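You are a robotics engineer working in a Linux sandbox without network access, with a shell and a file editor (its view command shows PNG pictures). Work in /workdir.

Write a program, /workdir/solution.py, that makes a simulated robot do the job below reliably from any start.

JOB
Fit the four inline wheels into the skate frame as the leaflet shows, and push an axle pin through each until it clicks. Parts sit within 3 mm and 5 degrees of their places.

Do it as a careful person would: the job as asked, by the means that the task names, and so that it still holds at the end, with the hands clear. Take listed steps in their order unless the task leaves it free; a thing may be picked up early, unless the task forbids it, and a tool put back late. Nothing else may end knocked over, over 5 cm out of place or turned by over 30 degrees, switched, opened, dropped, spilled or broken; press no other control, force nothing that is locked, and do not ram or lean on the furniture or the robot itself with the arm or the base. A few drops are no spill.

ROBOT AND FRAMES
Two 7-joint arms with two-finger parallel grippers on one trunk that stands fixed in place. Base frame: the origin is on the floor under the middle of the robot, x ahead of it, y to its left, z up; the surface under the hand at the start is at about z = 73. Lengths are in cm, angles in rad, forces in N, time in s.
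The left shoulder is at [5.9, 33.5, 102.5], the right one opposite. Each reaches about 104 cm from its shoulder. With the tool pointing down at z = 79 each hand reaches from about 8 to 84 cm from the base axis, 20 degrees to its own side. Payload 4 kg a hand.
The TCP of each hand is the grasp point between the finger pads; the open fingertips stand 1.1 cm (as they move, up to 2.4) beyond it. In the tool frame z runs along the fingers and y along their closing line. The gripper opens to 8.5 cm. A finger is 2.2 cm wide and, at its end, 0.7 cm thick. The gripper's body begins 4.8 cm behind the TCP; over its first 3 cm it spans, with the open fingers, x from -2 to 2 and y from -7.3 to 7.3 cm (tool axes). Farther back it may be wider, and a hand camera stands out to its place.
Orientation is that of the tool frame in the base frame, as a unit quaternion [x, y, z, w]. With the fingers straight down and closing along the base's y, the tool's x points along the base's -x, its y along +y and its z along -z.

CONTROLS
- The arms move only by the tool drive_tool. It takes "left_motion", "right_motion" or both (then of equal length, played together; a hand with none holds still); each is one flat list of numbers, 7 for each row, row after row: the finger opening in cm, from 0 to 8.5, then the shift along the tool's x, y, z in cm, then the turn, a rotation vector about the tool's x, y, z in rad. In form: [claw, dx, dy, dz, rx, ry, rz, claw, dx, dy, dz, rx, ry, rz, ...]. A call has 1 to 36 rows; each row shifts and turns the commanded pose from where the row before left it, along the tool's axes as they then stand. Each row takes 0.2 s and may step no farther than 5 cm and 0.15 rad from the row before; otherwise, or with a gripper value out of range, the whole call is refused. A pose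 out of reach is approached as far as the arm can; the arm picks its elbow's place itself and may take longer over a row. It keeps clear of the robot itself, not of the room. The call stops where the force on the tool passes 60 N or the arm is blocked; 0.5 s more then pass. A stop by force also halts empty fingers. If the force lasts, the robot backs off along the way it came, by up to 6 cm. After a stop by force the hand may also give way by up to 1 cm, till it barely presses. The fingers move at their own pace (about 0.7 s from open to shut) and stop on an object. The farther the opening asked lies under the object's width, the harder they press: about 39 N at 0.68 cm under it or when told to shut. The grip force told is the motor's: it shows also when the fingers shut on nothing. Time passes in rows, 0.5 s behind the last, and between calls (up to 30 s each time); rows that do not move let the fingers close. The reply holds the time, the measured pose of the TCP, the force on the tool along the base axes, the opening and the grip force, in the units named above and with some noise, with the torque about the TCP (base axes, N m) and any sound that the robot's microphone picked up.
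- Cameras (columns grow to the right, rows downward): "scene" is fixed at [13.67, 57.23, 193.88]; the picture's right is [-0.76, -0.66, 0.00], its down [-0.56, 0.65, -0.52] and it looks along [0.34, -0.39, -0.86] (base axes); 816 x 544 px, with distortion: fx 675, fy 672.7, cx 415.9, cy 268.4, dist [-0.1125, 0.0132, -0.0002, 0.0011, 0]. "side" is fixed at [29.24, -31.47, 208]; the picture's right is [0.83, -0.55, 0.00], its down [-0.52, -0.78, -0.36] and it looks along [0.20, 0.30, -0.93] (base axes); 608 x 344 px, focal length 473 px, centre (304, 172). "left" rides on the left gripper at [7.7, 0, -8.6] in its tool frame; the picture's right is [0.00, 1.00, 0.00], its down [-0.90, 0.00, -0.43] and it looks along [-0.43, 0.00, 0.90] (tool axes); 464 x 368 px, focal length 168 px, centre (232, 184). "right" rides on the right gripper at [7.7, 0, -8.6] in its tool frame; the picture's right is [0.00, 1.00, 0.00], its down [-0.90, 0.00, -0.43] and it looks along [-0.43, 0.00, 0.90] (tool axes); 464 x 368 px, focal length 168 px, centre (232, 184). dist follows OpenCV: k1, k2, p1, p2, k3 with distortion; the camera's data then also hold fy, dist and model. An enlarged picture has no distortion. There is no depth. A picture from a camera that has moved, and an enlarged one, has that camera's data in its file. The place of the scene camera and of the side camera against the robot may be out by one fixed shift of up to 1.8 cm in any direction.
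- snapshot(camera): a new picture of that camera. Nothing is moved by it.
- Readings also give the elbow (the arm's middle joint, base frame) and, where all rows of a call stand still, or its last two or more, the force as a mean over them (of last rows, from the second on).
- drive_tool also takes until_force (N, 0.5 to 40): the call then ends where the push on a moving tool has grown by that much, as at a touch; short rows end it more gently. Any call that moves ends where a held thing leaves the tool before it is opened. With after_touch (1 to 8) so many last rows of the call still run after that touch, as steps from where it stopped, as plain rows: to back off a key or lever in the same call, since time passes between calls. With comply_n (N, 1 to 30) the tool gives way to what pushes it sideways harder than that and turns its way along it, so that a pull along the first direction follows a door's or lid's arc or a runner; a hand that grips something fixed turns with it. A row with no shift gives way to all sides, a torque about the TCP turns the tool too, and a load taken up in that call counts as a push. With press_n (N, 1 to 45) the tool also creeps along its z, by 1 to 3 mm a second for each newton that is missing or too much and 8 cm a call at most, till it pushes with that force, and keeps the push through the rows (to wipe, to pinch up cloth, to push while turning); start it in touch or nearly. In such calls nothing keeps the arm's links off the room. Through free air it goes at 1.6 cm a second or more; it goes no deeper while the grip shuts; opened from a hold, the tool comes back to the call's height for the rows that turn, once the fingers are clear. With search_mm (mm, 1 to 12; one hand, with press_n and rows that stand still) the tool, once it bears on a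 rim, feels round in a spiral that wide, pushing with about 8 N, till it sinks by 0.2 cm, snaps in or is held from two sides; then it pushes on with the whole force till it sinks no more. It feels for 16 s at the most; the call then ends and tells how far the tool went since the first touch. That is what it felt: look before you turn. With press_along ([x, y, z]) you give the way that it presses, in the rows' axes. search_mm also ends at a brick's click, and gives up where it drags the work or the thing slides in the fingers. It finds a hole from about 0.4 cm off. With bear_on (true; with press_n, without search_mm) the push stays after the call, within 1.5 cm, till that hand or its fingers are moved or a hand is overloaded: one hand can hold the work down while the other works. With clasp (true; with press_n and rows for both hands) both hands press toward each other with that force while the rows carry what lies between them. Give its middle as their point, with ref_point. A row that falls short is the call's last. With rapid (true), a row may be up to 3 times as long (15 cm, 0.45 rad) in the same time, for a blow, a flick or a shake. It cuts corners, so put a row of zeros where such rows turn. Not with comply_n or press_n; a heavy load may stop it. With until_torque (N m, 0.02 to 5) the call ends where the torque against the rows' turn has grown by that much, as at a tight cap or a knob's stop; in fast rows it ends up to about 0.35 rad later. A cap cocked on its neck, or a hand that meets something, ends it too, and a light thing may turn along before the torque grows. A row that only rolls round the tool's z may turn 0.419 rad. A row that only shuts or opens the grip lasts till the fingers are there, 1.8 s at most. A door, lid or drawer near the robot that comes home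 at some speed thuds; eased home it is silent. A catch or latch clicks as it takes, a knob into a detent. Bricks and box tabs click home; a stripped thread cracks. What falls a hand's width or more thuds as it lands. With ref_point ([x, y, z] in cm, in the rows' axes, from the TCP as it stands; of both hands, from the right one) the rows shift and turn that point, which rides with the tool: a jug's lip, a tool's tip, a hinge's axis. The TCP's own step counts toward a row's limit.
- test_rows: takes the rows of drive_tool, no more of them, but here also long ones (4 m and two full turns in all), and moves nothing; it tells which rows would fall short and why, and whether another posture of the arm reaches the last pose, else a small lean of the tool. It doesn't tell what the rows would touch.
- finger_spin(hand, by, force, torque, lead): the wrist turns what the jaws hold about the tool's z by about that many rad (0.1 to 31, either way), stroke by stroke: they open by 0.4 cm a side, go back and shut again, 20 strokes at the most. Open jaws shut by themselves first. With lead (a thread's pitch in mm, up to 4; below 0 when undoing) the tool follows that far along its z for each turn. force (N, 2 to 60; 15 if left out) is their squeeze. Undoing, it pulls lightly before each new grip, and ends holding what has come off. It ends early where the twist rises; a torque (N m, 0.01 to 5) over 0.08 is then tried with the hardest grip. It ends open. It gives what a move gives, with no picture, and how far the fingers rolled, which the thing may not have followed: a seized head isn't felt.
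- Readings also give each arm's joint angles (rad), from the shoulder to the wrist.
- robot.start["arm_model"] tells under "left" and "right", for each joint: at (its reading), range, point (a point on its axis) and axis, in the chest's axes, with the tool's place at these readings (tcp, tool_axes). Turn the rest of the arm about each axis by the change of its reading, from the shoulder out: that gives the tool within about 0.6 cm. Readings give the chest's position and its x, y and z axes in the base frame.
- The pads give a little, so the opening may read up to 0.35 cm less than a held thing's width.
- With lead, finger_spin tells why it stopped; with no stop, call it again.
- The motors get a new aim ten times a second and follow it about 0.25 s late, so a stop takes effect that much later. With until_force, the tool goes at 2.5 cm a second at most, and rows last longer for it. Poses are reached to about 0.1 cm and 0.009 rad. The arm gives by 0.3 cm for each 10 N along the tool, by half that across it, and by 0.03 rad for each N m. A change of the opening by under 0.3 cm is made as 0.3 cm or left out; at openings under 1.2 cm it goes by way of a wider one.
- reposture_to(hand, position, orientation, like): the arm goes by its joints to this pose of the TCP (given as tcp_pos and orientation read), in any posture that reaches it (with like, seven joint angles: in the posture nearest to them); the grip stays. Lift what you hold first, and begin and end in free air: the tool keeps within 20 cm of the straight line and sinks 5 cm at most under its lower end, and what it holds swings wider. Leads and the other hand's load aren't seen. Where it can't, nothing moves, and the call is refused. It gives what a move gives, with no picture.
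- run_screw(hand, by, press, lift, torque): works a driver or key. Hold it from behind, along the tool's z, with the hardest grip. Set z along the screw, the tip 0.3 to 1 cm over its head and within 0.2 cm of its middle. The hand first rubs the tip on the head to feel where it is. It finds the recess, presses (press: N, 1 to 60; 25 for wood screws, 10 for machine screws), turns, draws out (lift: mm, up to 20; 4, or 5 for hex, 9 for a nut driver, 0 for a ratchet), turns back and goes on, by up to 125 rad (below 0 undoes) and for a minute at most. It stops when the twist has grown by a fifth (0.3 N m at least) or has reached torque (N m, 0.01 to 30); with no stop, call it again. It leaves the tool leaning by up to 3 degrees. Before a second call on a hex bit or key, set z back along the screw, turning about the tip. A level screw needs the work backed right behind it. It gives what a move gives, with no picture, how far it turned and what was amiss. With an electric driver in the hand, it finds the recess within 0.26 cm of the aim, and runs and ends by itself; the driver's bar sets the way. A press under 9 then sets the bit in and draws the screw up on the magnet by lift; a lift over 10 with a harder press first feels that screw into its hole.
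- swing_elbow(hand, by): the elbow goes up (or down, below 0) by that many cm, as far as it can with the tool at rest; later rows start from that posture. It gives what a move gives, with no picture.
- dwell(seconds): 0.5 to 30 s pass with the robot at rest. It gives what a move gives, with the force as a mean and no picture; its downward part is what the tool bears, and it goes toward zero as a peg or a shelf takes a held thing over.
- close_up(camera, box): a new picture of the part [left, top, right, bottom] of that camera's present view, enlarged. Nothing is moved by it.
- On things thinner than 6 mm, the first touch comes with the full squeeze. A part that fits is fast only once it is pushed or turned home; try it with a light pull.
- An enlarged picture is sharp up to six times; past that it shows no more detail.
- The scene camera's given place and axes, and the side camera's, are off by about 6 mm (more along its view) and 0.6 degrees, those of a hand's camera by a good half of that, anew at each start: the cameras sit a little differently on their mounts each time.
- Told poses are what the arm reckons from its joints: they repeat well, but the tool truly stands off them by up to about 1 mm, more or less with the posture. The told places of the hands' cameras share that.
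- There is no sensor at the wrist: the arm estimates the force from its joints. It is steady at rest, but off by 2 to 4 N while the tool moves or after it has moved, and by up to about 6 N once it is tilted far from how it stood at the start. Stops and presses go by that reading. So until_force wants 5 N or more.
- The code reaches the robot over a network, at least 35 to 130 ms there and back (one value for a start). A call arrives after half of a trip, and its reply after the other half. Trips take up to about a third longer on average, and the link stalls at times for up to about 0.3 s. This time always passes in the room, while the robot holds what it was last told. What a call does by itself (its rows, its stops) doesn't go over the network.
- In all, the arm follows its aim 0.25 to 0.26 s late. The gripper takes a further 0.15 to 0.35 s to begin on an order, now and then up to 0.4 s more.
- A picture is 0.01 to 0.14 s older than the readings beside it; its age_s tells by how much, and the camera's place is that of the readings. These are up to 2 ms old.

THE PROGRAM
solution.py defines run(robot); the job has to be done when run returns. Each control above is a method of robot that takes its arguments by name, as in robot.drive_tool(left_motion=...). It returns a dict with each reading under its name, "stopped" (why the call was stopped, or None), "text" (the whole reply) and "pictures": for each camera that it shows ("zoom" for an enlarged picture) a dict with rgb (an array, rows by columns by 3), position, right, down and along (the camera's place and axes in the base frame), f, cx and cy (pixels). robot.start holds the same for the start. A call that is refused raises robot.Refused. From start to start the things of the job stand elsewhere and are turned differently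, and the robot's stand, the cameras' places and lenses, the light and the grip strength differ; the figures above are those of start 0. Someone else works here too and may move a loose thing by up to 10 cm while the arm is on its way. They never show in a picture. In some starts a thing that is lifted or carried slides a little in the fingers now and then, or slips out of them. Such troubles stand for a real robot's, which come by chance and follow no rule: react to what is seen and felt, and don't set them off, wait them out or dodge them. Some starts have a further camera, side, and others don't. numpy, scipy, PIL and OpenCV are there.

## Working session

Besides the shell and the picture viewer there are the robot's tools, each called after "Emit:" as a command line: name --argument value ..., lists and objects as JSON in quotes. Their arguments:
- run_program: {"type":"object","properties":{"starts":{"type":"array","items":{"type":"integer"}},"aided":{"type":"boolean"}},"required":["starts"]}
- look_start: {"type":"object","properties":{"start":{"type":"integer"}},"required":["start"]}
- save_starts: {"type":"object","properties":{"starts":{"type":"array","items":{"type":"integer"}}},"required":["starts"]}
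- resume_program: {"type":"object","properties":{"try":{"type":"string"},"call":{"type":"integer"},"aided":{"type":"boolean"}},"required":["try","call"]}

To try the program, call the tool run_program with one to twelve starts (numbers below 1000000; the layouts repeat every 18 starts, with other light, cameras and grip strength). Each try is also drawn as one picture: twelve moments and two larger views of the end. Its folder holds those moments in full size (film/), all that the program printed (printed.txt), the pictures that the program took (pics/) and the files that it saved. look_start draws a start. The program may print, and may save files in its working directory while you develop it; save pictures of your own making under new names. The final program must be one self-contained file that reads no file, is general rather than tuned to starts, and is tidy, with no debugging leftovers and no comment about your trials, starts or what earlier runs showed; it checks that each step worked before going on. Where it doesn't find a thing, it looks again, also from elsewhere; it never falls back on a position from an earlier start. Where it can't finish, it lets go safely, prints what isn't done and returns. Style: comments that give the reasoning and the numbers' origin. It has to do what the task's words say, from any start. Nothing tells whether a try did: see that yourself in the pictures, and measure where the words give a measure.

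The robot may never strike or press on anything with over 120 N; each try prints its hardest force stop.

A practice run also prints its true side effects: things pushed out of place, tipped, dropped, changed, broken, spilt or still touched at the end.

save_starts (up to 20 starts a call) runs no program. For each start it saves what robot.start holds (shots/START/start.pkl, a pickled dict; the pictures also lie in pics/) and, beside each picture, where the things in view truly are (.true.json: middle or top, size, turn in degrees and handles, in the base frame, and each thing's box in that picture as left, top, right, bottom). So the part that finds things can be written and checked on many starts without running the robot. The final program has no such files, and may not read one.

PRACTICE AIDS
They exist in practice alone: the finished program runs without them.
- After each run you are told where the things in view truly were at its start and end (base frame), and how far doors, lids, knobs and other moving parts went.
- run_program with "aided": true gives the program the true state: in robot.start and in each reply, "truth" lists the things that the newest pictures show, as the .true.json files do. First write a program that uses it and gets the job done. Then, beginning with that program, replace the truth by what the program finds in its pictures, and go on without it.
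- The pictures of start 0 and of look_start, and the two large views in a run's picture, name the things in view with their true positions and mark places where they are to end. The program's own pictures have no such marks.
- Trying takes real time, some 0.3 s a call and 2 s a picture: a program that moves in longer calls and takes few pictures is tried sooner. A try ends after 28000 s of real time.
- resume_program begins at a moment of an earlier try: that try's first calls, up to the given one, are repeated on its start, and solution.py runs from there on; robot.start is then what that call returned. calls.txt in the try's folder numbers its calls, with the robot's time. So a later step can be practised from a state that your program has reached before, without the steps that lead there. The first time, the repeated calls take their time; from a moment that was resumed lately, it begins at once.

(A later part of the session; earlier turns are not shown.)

```bash
cd /workdir && wc -l src/*.py && cat src/1_base.py src/4_arm.py
```

```text
  238 src/1_base.py
  175 src/2_vision.py
  263 src/3_finders.py
  193 src/4_arm.py
   96 src/5_grips.py
  610 src/6_job.py
 1575 total
"""Fit four inline wheels into a skate frame and click an axle pin through each.

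As the leaflet shows, the orange wheels go into the two end slots, the teal ones between them,
and then the four pins go in from one side. The pins lock from the wall that bears the size label.

Everything is found in pictures: first roughly by colour, then exactly by fitting the outline of
the part's known shape. Each thing is looked at again just before it is touched, since it may have
been moved or have slid in the fingers. Lengths are in cm, angles in rad, forces in N.
"""
import contextlib
import functools
import itertools
from dataclasses import dataclass, replace

import cv2
import numpy as np
from scipy import ndimage
from scipy.spatial.transform import Rotation as Rot

# The parts' sizes, measured in calibrated pictures.
TABLE = 73.0
HOLE_Z = 80.6                  # height of the frame's axle holes
SLOTS = (-11.25, -3.75, 3.75, 11.25)     # the holes' places along the frame
WALL = 1.65                    # from the frame's middle plane to a wall's outer face
WALL_TOP = 1.1                 # above the holes
WHEEL_RADIUS, WHEEL_WIDTH = 3.5, 2.4
WHEEL_Z = 77.4                 # middle of a wheel that stands in its holder
HEAD_WIDTH, HEAD_LENGTH = 1.6, 1.3       # a pin's head, with the button on its end
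SHAFT_LENGTH = 3.5
PIN_Z = 75.3                   # axis of a pin that lies on its rest

# The arm's lengths, from robot.start["arm_model"].
UPPER_ARM, FOREARM, WRIST_TO_TCP = 42.1, 31.4, 30.95
FULL_SPAN = UPPER_ARM + FOREARM
LEAST_SPAN = 32                # from shoulder to wrist, with the elbow still 0.25 rad from its stop
OPEN = 8.5
CEILING = HOLE_Z + WHEEL_RADIUS + 1.5    # what stays above this passes over all the parts
CLEAR_Z = CEILING + 2.4        # the TCP's height at which the fingertips do
OVERVIEW_PITCH = 0.26          # turns a hand camera, which looks 0.44 ahead, toward the far part of the table

UP = np.array([0.0, 0.0, 1.0])


class Trouble(Exception):
    """A step did not work out; the message says what was seen or felt."""


class OutOfReach(Trouble):
    """No way of holding the hand gets it there."""


# ---------------------------------------------------------------- geometry

def unit(v):
    return v / np.linalg.norm(v)


def distance(a, b):
    return np.linalg.norm(np.subtract(a, b), axis=-1)


def wrap(angle):
    return (angle + np.pi) % (2 * np.pi) - np.pi


def heading(yaw):
    return np.array([np.cos(yaw), np.sin(yaw), 0.0])


def turn(rotvec):
    return Rot.from_rotvec(rotvec).as_matrix()


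def part_axes(yaw, rise=0.0):
    """Axes whose x points along the yaw and rises by the given angle."""
    return Rot.from_euler("ZY", [yaw, -rise]).as_matrix()


def tool_axes(yaw, pitch=0.0, roll=0.0):
    """Fingers down with the tool's -x (the side away from the camera) along the yaw.

    Pitch swings the fingers toward the yaw about their closing line; roll turns about the yaw's line.
    """
    return Rot.from_euler("ZXY", [yaw, roll, -pitch]).as_matrix() @ np.diag([-1.0, 1.0, -1.0])


class Pose:
    """A place p and axes R (as columns) in the base frame."""

    def __init__(self, p, R):
        self.p, self.R = np.array(p, float), R

    def world(self, points):
        return self.p + np.asarray(points) @ self.R.T

    def local(self, points):
        return (np.asarray(points) - self.p) @ self.R

    def carry(self, other):
        """The pose of something that is given in this pose's axes."""
        return Pose(self.world(other.p), self.R @ other.R)

    def relative(self, other):
        return Pose(self.local(other.p), self.R.T @ other.R)

    def shifted(self, by):
        return Pose(self.p + by, self.R)

    def at_height(self, z):
        return Pose([*self.p[:2], z], self.R)

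    @property
    def yaw(self):
        return np.arctan2(self.R[1, 0], self.R[0, 0])

    @property
    def rise(self):
        return np.arcsin(np.clip(self.R[2, 0], -1, 1))

    def lean_and_yaw(self):
        """Splits a tool's orientation into its lean off the vertical and the yaw of tool_axes."""
        lean = np.cross(-UP, self.R[:, 2]) / np.sinc(np.arccos(np.clip(-self.R[2, 2], -1, 1)) / np.pi)
        front = turn(-lean) @ -self.R[:, 0]
        return lean, np.arctan2(front[1], front[0])


BASE = Pose(np.zeros(3), np.eye(3))


def holding(R, held, place):
    """The tool pose with axes R that brings the point `held` (tool axes) to `place`."""
    return Pose(place - R @ held, R)


def between(a, b, spin, step, step_turn):
    """Tool poses along the straight line from a to b, the yaw changing by `spin` on the way."""
    (lean, yaw), (last_lean, _) = a.lean_and_yaw(), b.lean_and_yaw()
    count = int(max(distance(a.p, b.p) / step, (abs(spin) + distance(lean, last_lean)) / step_turn)) + 1
    return [Pose(a.p + s * (b.p - a.p), turn(lean + s * (last_lean - lean)) @ tool_axes(yaw + s * spin))
            for s in np.arange(1, count + 1) / count]


def box(xs, ys, zs):
    return np.array(list(itertools.product(xs, ys, zs)), float)


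def lathe(profile):
    """Points on the surface that a profile of (x, radius) pairs sweeps about the x axis."""
    angles = np.linspace(0, 2 * np.pi, 40, endpoint=False)
    return np.array([[x, r * np.cos(a), r * np.sin(a)] for x, r in profile for a in angles])


# Each shape has its axis along x. A pin's origin is where its head meets its shaft. The frame's
# origin is midway between its holes, with x along it and y toward the side that takes the pins.
WHEEL = lathe((1.2 * np.sin(a), 2.2 + 1.3 * np.cos(a)) for a in np.linspace(-np.pi / 2, np.pi / 2, 13))
SEAL = lathe([(1.2, 0.95)])                                  # the red ring on a wheel's face
HEAD = lathe([(0, 0.75), (-0.04, 0.79), (-1.08, 0.79), (-1.2, 0.67)])
SHAFT = lathe([(0, 0.4), (2.95, 0.4), (3.53, 0.18)])
RING = lathe([(0, 0.865)])[:, [1, 0, 2]]                     # the black ring round an axle hole
PLATE = box((-12, 12), (-4.5, 4.5), (-7.3, -6.8))            # the frame's blue foot
PLATE_ENDS = [box((9 * end, 12 * end), (-4.5, 4.5), (-7.3, -6.8)) for end in (-1, 1)]
WALLS = box((-13.8, 13.8), (-WALL, WALL), (-7.3, WALL_TOP))  # its walls, with the posts under them
CHANNEL = box((-14.8, 14.8), (-WALL, WALL), (-5.0, WHEEL_RADIUS))    # its walls, with the wheels in
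# What one loose part stands in, about that part, and the board under four of them, about their middle.
HOLDER, WHEEL_BOARD = box((-1.9, 1.9), (-3.4, 3.4), (-4.4, -2.2)), box((-9, 9), (-10, 10), (-4.4, -3.5))
REST, PIN_BOARD = box((0.2, 2.6), (-0.9, 0.9), (-2.3, 0.1)), box((-5.2, 4.8), (-10, 10), (-2.3, -1.45))
# The leaflet on its stand: y runs along its foot, z up its face, which leans back by SHEET_LEAN.
SHEET, SHEET_LEAN = box((0, 6), (-21, 21), (0, 30.2)), 0.5
CUBE = box((-1, 1), (-1, 1), (-1, 1))
TABLE_MAP = box(range(110), range(-70, 71), [TABLE]).reshape(110, 141, 3)


def gaps_to_box(points, pose, shape):
    """How far points lie from a box; below zero inside it."""
    local = pose.local(points)
    beyond = np.maximum(shape.min(0) - local, local - shape.max(0))
    return np.linalg.norm(beyond.clip(0), axis=-1) + beyond.max(-1).clip(None, 0)


def gaps_to_wheel(points, wheel):
    """The same for a wheel and the room under it, which a finger cannot enter from above."""
    x, y, z = wheel.local(np.maximum(points, [-np.inf, -np.inf, wheel.p[2]])).T
    return np.hypot(x, (np.hypot(y, z) - WHEEL_RADIUS + WHEEL_WIDTH / 2).clip(0)) - WHEEL_WIDTH / 2


def hidden(eye, points, pose, shape):
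    """Which points lie in or behind a box, as seen from the eye."""
    start = pose.local(eye)
    ways = pose.local(points) - start + 1e-9
    near, far = np.sort([(shape.min(0) - start) / ways, (shape.max(0) - start) / ways], axis=0)
    return near.max(-1).clip(0) < far.min(-1).clip(None, 1)


def slot(frame, hole):
    """The pose of a wheel that is seated at that hole."""
    return frame.carry(Pose([hole, 0, 0], part_axes(np.pi / 2)))


def fingertip(opening):
    """How far the fingertips stand beyond the TCP: they swing on 5.75 cm links, from 1.1 cm when open."""
    return np.sqrt(5.749 ** 2 - (opening / 2 - 0.57) ** 2) - 3.3


def pad(opening, side):
    """A finger pad in tool axes: 2.2 wide, 3.75 long and 0.65 thick, its tip's corners rounded by 0.5."""
    tip = fingertip(opening)
    face = [(k * (0.6 + 0.5 * np.cos(a)), tip - 0.5 + 0.5 * np.sin(a))
            for k in (-1, 1) for a in np.linspace(0, np.pi / 2, 8)]
    face += [(-1.1, tip - 3.75), (1.1, tip - 3.75)]
    return np.array([[x, side * (opening / 2 + y), z] for x, z in face for y in (0, 0.65)])


def gripper(opening):
    """Convex solids in tool axes that cover the pads, the fingers behind them, their links and the palm."""
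    half, tip = opening / 2, fingertip(opening)
    solids = [box((-2, 2), (-4, 4), (-7.8, -5.4))]
    for side in (-1, 1):
        solids += [pad(opening, side),
                   box((-1, 1), (side * (half + 0.6), side * (half + 1.35)), (tip - 0.9, tip - 4)),
                   np.r_[box((-1.7, 1.7), (side * (half + 0.2), side * (half + 1.4)), [tip - 3.8]),
                         box((-1.4, 1.4), [side * (half + 2.9)], [tip - 4.9]),
                         box((-1.9, 1.9), (side * min(half + 0.2, 1.8), side * (half / 2 + 4.8)), [-6.5])]]
    return solids


@functools.lru_cache(maxsize=None)
def finger_points(opening):
    """The corners of those solids, and points between them, some 0.7 cm apart."""
    solids = gripper(opening)
    halfway = np.concatenate([(solid[:, None] + solid).reshape(-1, 3) / 2 for solid in solids])
    return np.concatenate([*solids, halfway[np.unique(np.round(halfway / 0.7), axis=0, return_index=True)[1]]])


# Balls (x, y, z, radius in tool axes) that cover the knuckles, the gripper's body, the camera and the wrist.
HAND_BALLS = np.array([[0, -5.5, -6.5, 2.2], [0, 5.5, -6.5, 2.2], [0, 0, -10, 4.5], [-5.5, 0, -12, 3.2],
                       [8.3, 0, -10, 3], [6, 0, -18, 5], [0, 0, -24, 5]])


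# ---------------------------------------------------------------- one arm

class Arm:
    """An arm with its hand camera. Rows shift the commanded pose, so that pose is kept as `aim`."""

    def __init__(self, robot, name):
        self.robot, self.name = robot, name
        model = robot.start["arm_model"][name]
        self.shoulder = np.add(robot.start["chest position"], model["point"][1])
        self.side = np.sign(self.shoulder[1])
        self.sense = np.sign(np.dot(model["axis"][6], np.array(model["tool_axes"])[:, 2]))
        self.mount, self.gains, self.sounds = MOUNT, 1.0, ""
        self.load = None        # the Grip with which the fingers hold a part
        self.read(robot.start)
        self.aim, self.claw = self.pose, OPEN
        self.first_pose, self.first_joints = self.pose, self.joints

    def read(self, reply):
        own = {key.split("_", 1)[-1]: value for key, value in reply.items() if key.startswith(self.name + "_")}
        self.pose = Pose(own["tcp_pos"], Rot.from_quat(own["orientation"]).as_matrix())
        self.opening = own["opening"]
        self.joints = own["joint angles"]
        self.twist = np.pi - self.sense * self.joints[6]
        self.sounds += str(reply.get("heard", ""))
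        return reply

    def posture(self, pose):
        """With the elbow up: the span from shoulder to wrist, and the last joint's twist, from 0 to 2 pi."""
        wrist = pose.world([0, 0, -WRIST_TO_TCP]) - self.shoulder
        span, line = np.linalg.norm(wrist), unit(wrist)
        along = min((span ** 2 + UPPER_ARM ** 2 - FOREARM ** 2) / (2 * span), UPPER_ARM)
        elbow = along * line + np.sqrt(UPPER_ARM ** 2 - along ** 2) * unit(UP - line * line[2])
        x, y, _ = (wrist - elbow) @ pose.R
        return span, np.arctan2(-y, -x) % (2 * np.pi)

    def windings(self, goals):
        """Ways round from goal to goal, as lists of yaw changes, those that spare the last joint first.

        That joint stops 3.05 rad from its middle; a swing of the elbow can add some 0.8 rad.
        """
        ways = [(0.0, self.twist + wrap(self.posture(self.aim)[1] - self.twist), [])]
        for a, b in zip([self.aim, *goals], goals):
            short = wrap(b.lean_and_yaw()[1] - a.lean_and_yaw()[1])
            change = short + wrap(self.posture(b)[1] - self.posture(a)[1] - short)
            laps = (0, -2 * np.pi, 2 * np.pi) if min(a.p[2], b.p[2]) > CLEAR_Z - 0.5 else (0,)
            ways = [(cost + abs(short + lap) + 20 * max(0, abs(twist + change + lap - np.pi) - 2.9),
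                     twist + change + lap, spins + [short + lap])
                    for cost, twist, spins in ways for lap in laps if abs(twist + change + lap - np.pi) < 3.9]
        return [spins for _, _, spins in sorted(ways)]

    def rows(self, poses, claws=None):
        flat = []
        for a, b, claw in zip([self.aim, *poses], poses, claws or itertools.repeat(self.claw)):
            flat += [claw, *a.local(b.p), *Rot.from_matrix(a.R.T @ b.R).as_rotvec()]
        return {f"{self.name}_motion": [float(value) for value in flat]}

    def plan(self, goals):
        """The yaw changes with which the arm reaches all the goals in turn, or None."""
        for spins in self.windings(goals)[:2]:
            path = [pose for leg in zip([self.aim, *goals], goals, spins) for pose in between(*leg, 15, 0.5)]
            if f"{self.name} hand would fall short" not in self.robot.test_rows(**self.rows(path)):
                return spins
        return None

    def drive(self, poses, claws=None, **options):
        """Plays poses as rows. Returns why the move ended early, or None."""
        for k in range(0, len(poses), 36):
            batch = poses[k:k + 36]
            stopped = self.read(self.robot.drive_tool(**self.rows(batch, claws), **options))["stopped"]
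            self.aim = self.pose if stopped else batch[-1]
            if self.load and (self.opening < 0.6 or "left the tool" in str(stopped)):
                self.load = None
                self.robot.dwell(seconds=2)      # for the part to come to rest
                raise Trouble(f"the part has slipped out of the {self.name} hand")
            if stopped:
                return stopped
        return None

    def follow(self, path):
        """Moves through free air and comes to rest, so that a picture fits the readings."""
        stopped = self.drive(path + path[-1:] * 2)
        if stopped or distance(self.pose.p, path[-1].p) > 0.7:
            self.aim = self.pose
            raise Trouble(f"the {self.name} hand did not arrive: {stopped or 'it fell short'}")

    def spin_to(self, goal):
        return wrap(goal.lean_and_yaw()[1] - self.aim.lean_and_yaw()[1])

    def move(self, goal, step=2.0):
        """A short, straight move."""
        self.follow(between(self.aim, goal, self.spin_to(goal), step, 0.13))

    def settle(self, goal):
        """A short move, made again from the measured pose while that is a millimetre or a degree off."""
        for _ in range(3):
            self.move(goal, 1.0)
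            if distance(self.pose.p, goal.p) < 0.1 and Rot.from_matrix(self.pose.R.T @ goal.R).magnitude() < 0.017:
                return
            self.aim = self.pose

    def creep(self, goal, force):
        """A slow, straight move that ends at a touch. Returns how far short of the goal it ended."""
        path = between(self.aim, goal, self.spin_to(goal), 0.35, 0.02)
        self.drive(path + path[-1:], until_force=force)
        return distance(self.pose.p, goal.p)

    def grip(self, opening):
        self.claw = opening
        self.drive([self.aim] * 2)

    def release(self, opening):
        self.load = None
        self.grip(opening)

    def lifted(self, pose):
        """That pose, raised if need be till the hand and its load clear all the parts."""
        lowest = (HAND_BALLS[:, :3] @ pose.R[2] - HAND_BALLS[:, 3]).min()
        if self.load:
            lowest = min(lowest, (self.load.outline() @ pose.R[2]).min())
        return pose.at_height(max(pose.p[2], CLEAR_Z, CEILING - lowest))

    def rise(self):
        if self.lifted(self.aim).p[2] > self.aim.p[2] + 0.3:
            self.move(self.lifted(self.aim))

    def cruise(self, goal, spin):
        self.follow([self.lifted(pose) for pose in between(self.aim, goal, spin, 3.0, 0.13)])

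    @property
    def flipped(self):
        """A far lean can leave the wrist bent the other way, where `posture` does not hold."""
        return self.joints[5] * self.first_joints[5] < 0

    def reposture(self):
        """Returns to the posture in which the arm began. The hand swings about, so it first goes there, high up."""
        self.drive(between(self.aim, Pose(self.first_pose.p, self.aim.R), 0, 3.0, 0.13))
        self.read(self.robot.reposture_to(hand=self.name, position=self.first_pose.p.tolist(), like=self.first_joints,
                                          orientation=Rot.from_matrix(self.first_pose.R).as_quat().tolist()))
        self.aim = self.pose

    def travel(self, place, pitch=0.0, yaw=None):
        """Goes to a place high over the table; without a yaw, in the one that leaves the wrist as it is."""
        self.rise()
        goals = [Pose(place, tool_axes(a, pitch)) for a in (np.arange(0, 6.2, 0.3) if yaw is None else [yaw])]
        for _ in range(2):
            goal = min(goals, key=lambda pose: abs(self.posture(pose)[1] - np.clip(self.twist, 0.6, 5.7)))
            spins = self.plan([goal])
            if spins:
                return self.cruise(goal, spins[0])
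            self.reposture()
        raise OutOfReach(f"the {self.name} hand cannot get to {np.round(place)}")

    def park(self):
        """Beside the trunk, out of the other arm's way."""
        place = np.array([35, 50 * self.side, 102])
        if distance(self.aim.p, place) > 2:
            self.travel(place)

    def picture(self, points=None):
        """A picture of the hand camera, enlarged round the given points, up to the six times that stay sharp."""
        if points is None:
            return self.robot.snapshot(camera=self.name)["pictures"][self.name]
        d = self.pose.carry(self.mount).local(points)
        uv = (HAND_PICTURE / 2 + HAND_FOCUS * d[:, :2] / np.maximum(d[:, 2:], 1)).clip(0, HAND_PICTURE)
        size = HAND_PICTURE * np.clip(((np.ptp(uv, axis=0) + 20) / HAND_PICTURE).max(), 1 / 6, 0.95)
        corner = np.clip((uv.min(0) + uv.max(0) - size) / 2, 0, HAND_PICTURE - size)
        reply = self.robot.close_up(camera=self.name, box=[float(value) for value in (*corner, *(corner + size))])
        return reply["pictures"]["zoom"]

    def look(self, points=None):
        picture = self.picture(points)
        blinds = gripper(self.opening) + ([self.load.outline()] if self.load else [])
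        return View(picture, self.pose.carry(self.mount), self.gains, [self.pose.world(solid) for solid in blinds])

    def calibrate(self, places):
        """Pictures the open pads from here and from those places, until both stand out all round.

        Only the pads stay dark in the brightest of several pictures; dark things behind them drop out.
        """
        pictures = {}
        for place in [None, *places]:
            if place:
                self.travel(place, OVERVIEW_PITCH, 0.0)
            for side in (-1, 1):
                new = self.picture(self.pose.world(pad(OPEN, side)))
                pictures[side] = {**new, "rgb": np.maximum(new["rgb"], pictures.get(side, new)["rgb"])}
            if place:
                mount, share = calibrate(pictures.values(), self.opening)
                if share > 0.85:
                    break
        self.mount = mount
```

```bash
cd /workdir && cat src/5_grips.py
```

```text
# ---------------------------------------------------------------- ways to hold things

TILTS = np.radians(np.arange(-40, 41, 4))       # the far end of the table is reached only with a leaning hand
YAWS = np.arange(0, 6.2, 0.4)
EITHER_WAY = list(itertools.product((0, np.pi), TILTS))
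# Parts as they are mostly held, in tool axes. The fingertips reach to a wheel's middle, so that it can
# slide a little and stay. A pin's head is taken from behind the rails of its rest, its tip in the camera's view.
HELD_WHEEL = Pose([0, 0, 2.3], tool_axes(np.pi / 2).T)
HELD_PIN = Pose([-1.15, 0, 1.2], tool_axes(0).T)


@dataclass
class Grip:
    """A way to take a part."""
    tool: Pose
    held: Pose          # the part in tool axes, once the fingers have shut
    shape: np.ndarray
    width: float        # of the part between the pads
    opening: float      # of the fingers as they come down
    price: float        # how awkward it is, in radians of lean

    def outline(self):
        return self.held.world(self.shape)


def laying(place, yaw, held, roll):
    """The tool pose that has a held part at a place, its axis level along the yaw; it may roll about that axis."""
    return holding(part_axes(yaw) @ turn([roll, 0, 0]) @ held.R.T, held.p, place)


def reaching_round(point, axes, width, aside, below):
    """The tool pose whose pads, shut to a width, have the point `aside` from their middle and end `below` under it."""
    lowest = min((pad(width, side) @ axes[2]).min() for side in (-1, 1))
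    return holding(axes, np.array([aside, 0, (lowest + below - aside * axes[2, 0]) / axes[2, 2]]), point)


def face_grips(wheel):
    """Closing on the faces of a wheel that leans by up to 0.6 rad, the fingers set it upright on its lowest point.

    The shallower grip is for a wheel that has to be drawn out of a wrong slot.
    """
    if abs(wheel.rise) > 0.62:
        return []
    upright = Pose(wheel.p + 2.2 * (UP - part_axes(wheel.yaw, wheel.rise)[:, 2]), part_axes(wheel.yaw))
    opening = round(min(OPEN, 5 + 8.8 * abs(wheel.R[2, 0])), 1)
    grips = []
    for (flip, tilt), less in itertools.product(EITHER_WAY, (0, 1.5)):
        tool = laying(upright.p, upright.yaw + flip, HELD_WHEEL.shifted([0, 0, less]), tilt)
        grips.append(Grip(tool, tool.relative(upright), WHEEL, WHEEL_WIDTH, opening, 0.4 * less))
    return grips


def tyre_grips(wheel):
    """A wheel that lies is taken across its tyre, with the pads 0.1 cm off the table.

    To stand it up the hand has to turn by a right angle, so the more it leans now, the less it leans over the slot.
    """
    grips = []
    for yaw, pitch in itertools.product(wheel.yaw + np.arange(24) * np.pi / 12, np.radians(np.arange(-45, 46, 10))):
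        axes = tool_axes(yaw, pitch)
        to_camera, across, along = wheel.R[:, 0] @ axes
        if abs(across) < 0.1:
            lean = np.arcsin(abs(along))
            camera_low = max(0, lean - 1) if to_camera * along < 0 else 0
            tool = reaching_round(wheel.p, axes, 2 * WHEEL_RADIUS, 0.35 * np.sin(pitch), WHEEL_WIDTH / 2 - 0.1)
            grips.append(Grip(tool, tool.relative(wheel), WHEEL, 2 * WHEEL_RADIUS, OPEN, 1 + 2 * lean + 2 * camera_low))
    return grips


def pin_grips(pin):
    """By its head: deep on its rest, and with the pads 0.1 cm off the ground where it lies on something flat.

    With the pin level, the hand must not lean over the frame by more than 0.3 rad nor its camera hang too low.
    """
    grips = []
    for pitch, roll, opening in itertools.product((-0.2, 0, 0.2, 0.4, 0.6), (-0.2, -0.1, 0, 0.1, 0.2), (3.6, 2.6)):
        if -0.3 < pitch - pin.rise < 0.8:
            axes = tool_axes(pin.yaw, pitch, roll)
            for aside, below in ((-0.55, 1.25), (0.75 * np.sin(pitch) - 0.2, HEAD_WIDTH / 2 - 0.1)):
                tool = reaching_round(pin.world([-0.6, 0, 0]), axes, HEAD_WIDTH, aside, below)
                price = 0.5 * abs(pitch - pin.rise) + abs(roll) + 0.15 * (3.6 - opening) + 0.6 * (1.25 - below)
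                held = Pose(tool.local(pin.p) * [1, 0, 1], HELD_PIN.R @ part_axes(0, pin.rise - pitch))
                grips.append(Grip(tool, held, HEAD, HEAD_WIDTH, opening, price))
    return grips


def pinch_grip(frame, hole, opening, flip, tilt):
    """The tool pose with one pad on the far wall and the other facing the pin's head.

    The pin's tip has to come 0.2 cm out of the far wall. So the hand rolls a little: the near
    fingertip is level with the pin's axis, and the far one bears on the wall 0.5 cm above it.
    """
    axes = tool_axes(frame.yaw + flip, tilt) @ turn([0.11 * np.cos(flip), 0, 0])
    return holding(axes, np.array([0, 0, fingertip(opening) + 0.25]), frame.world([hole, opening / 2 - WALL, 0]))
```

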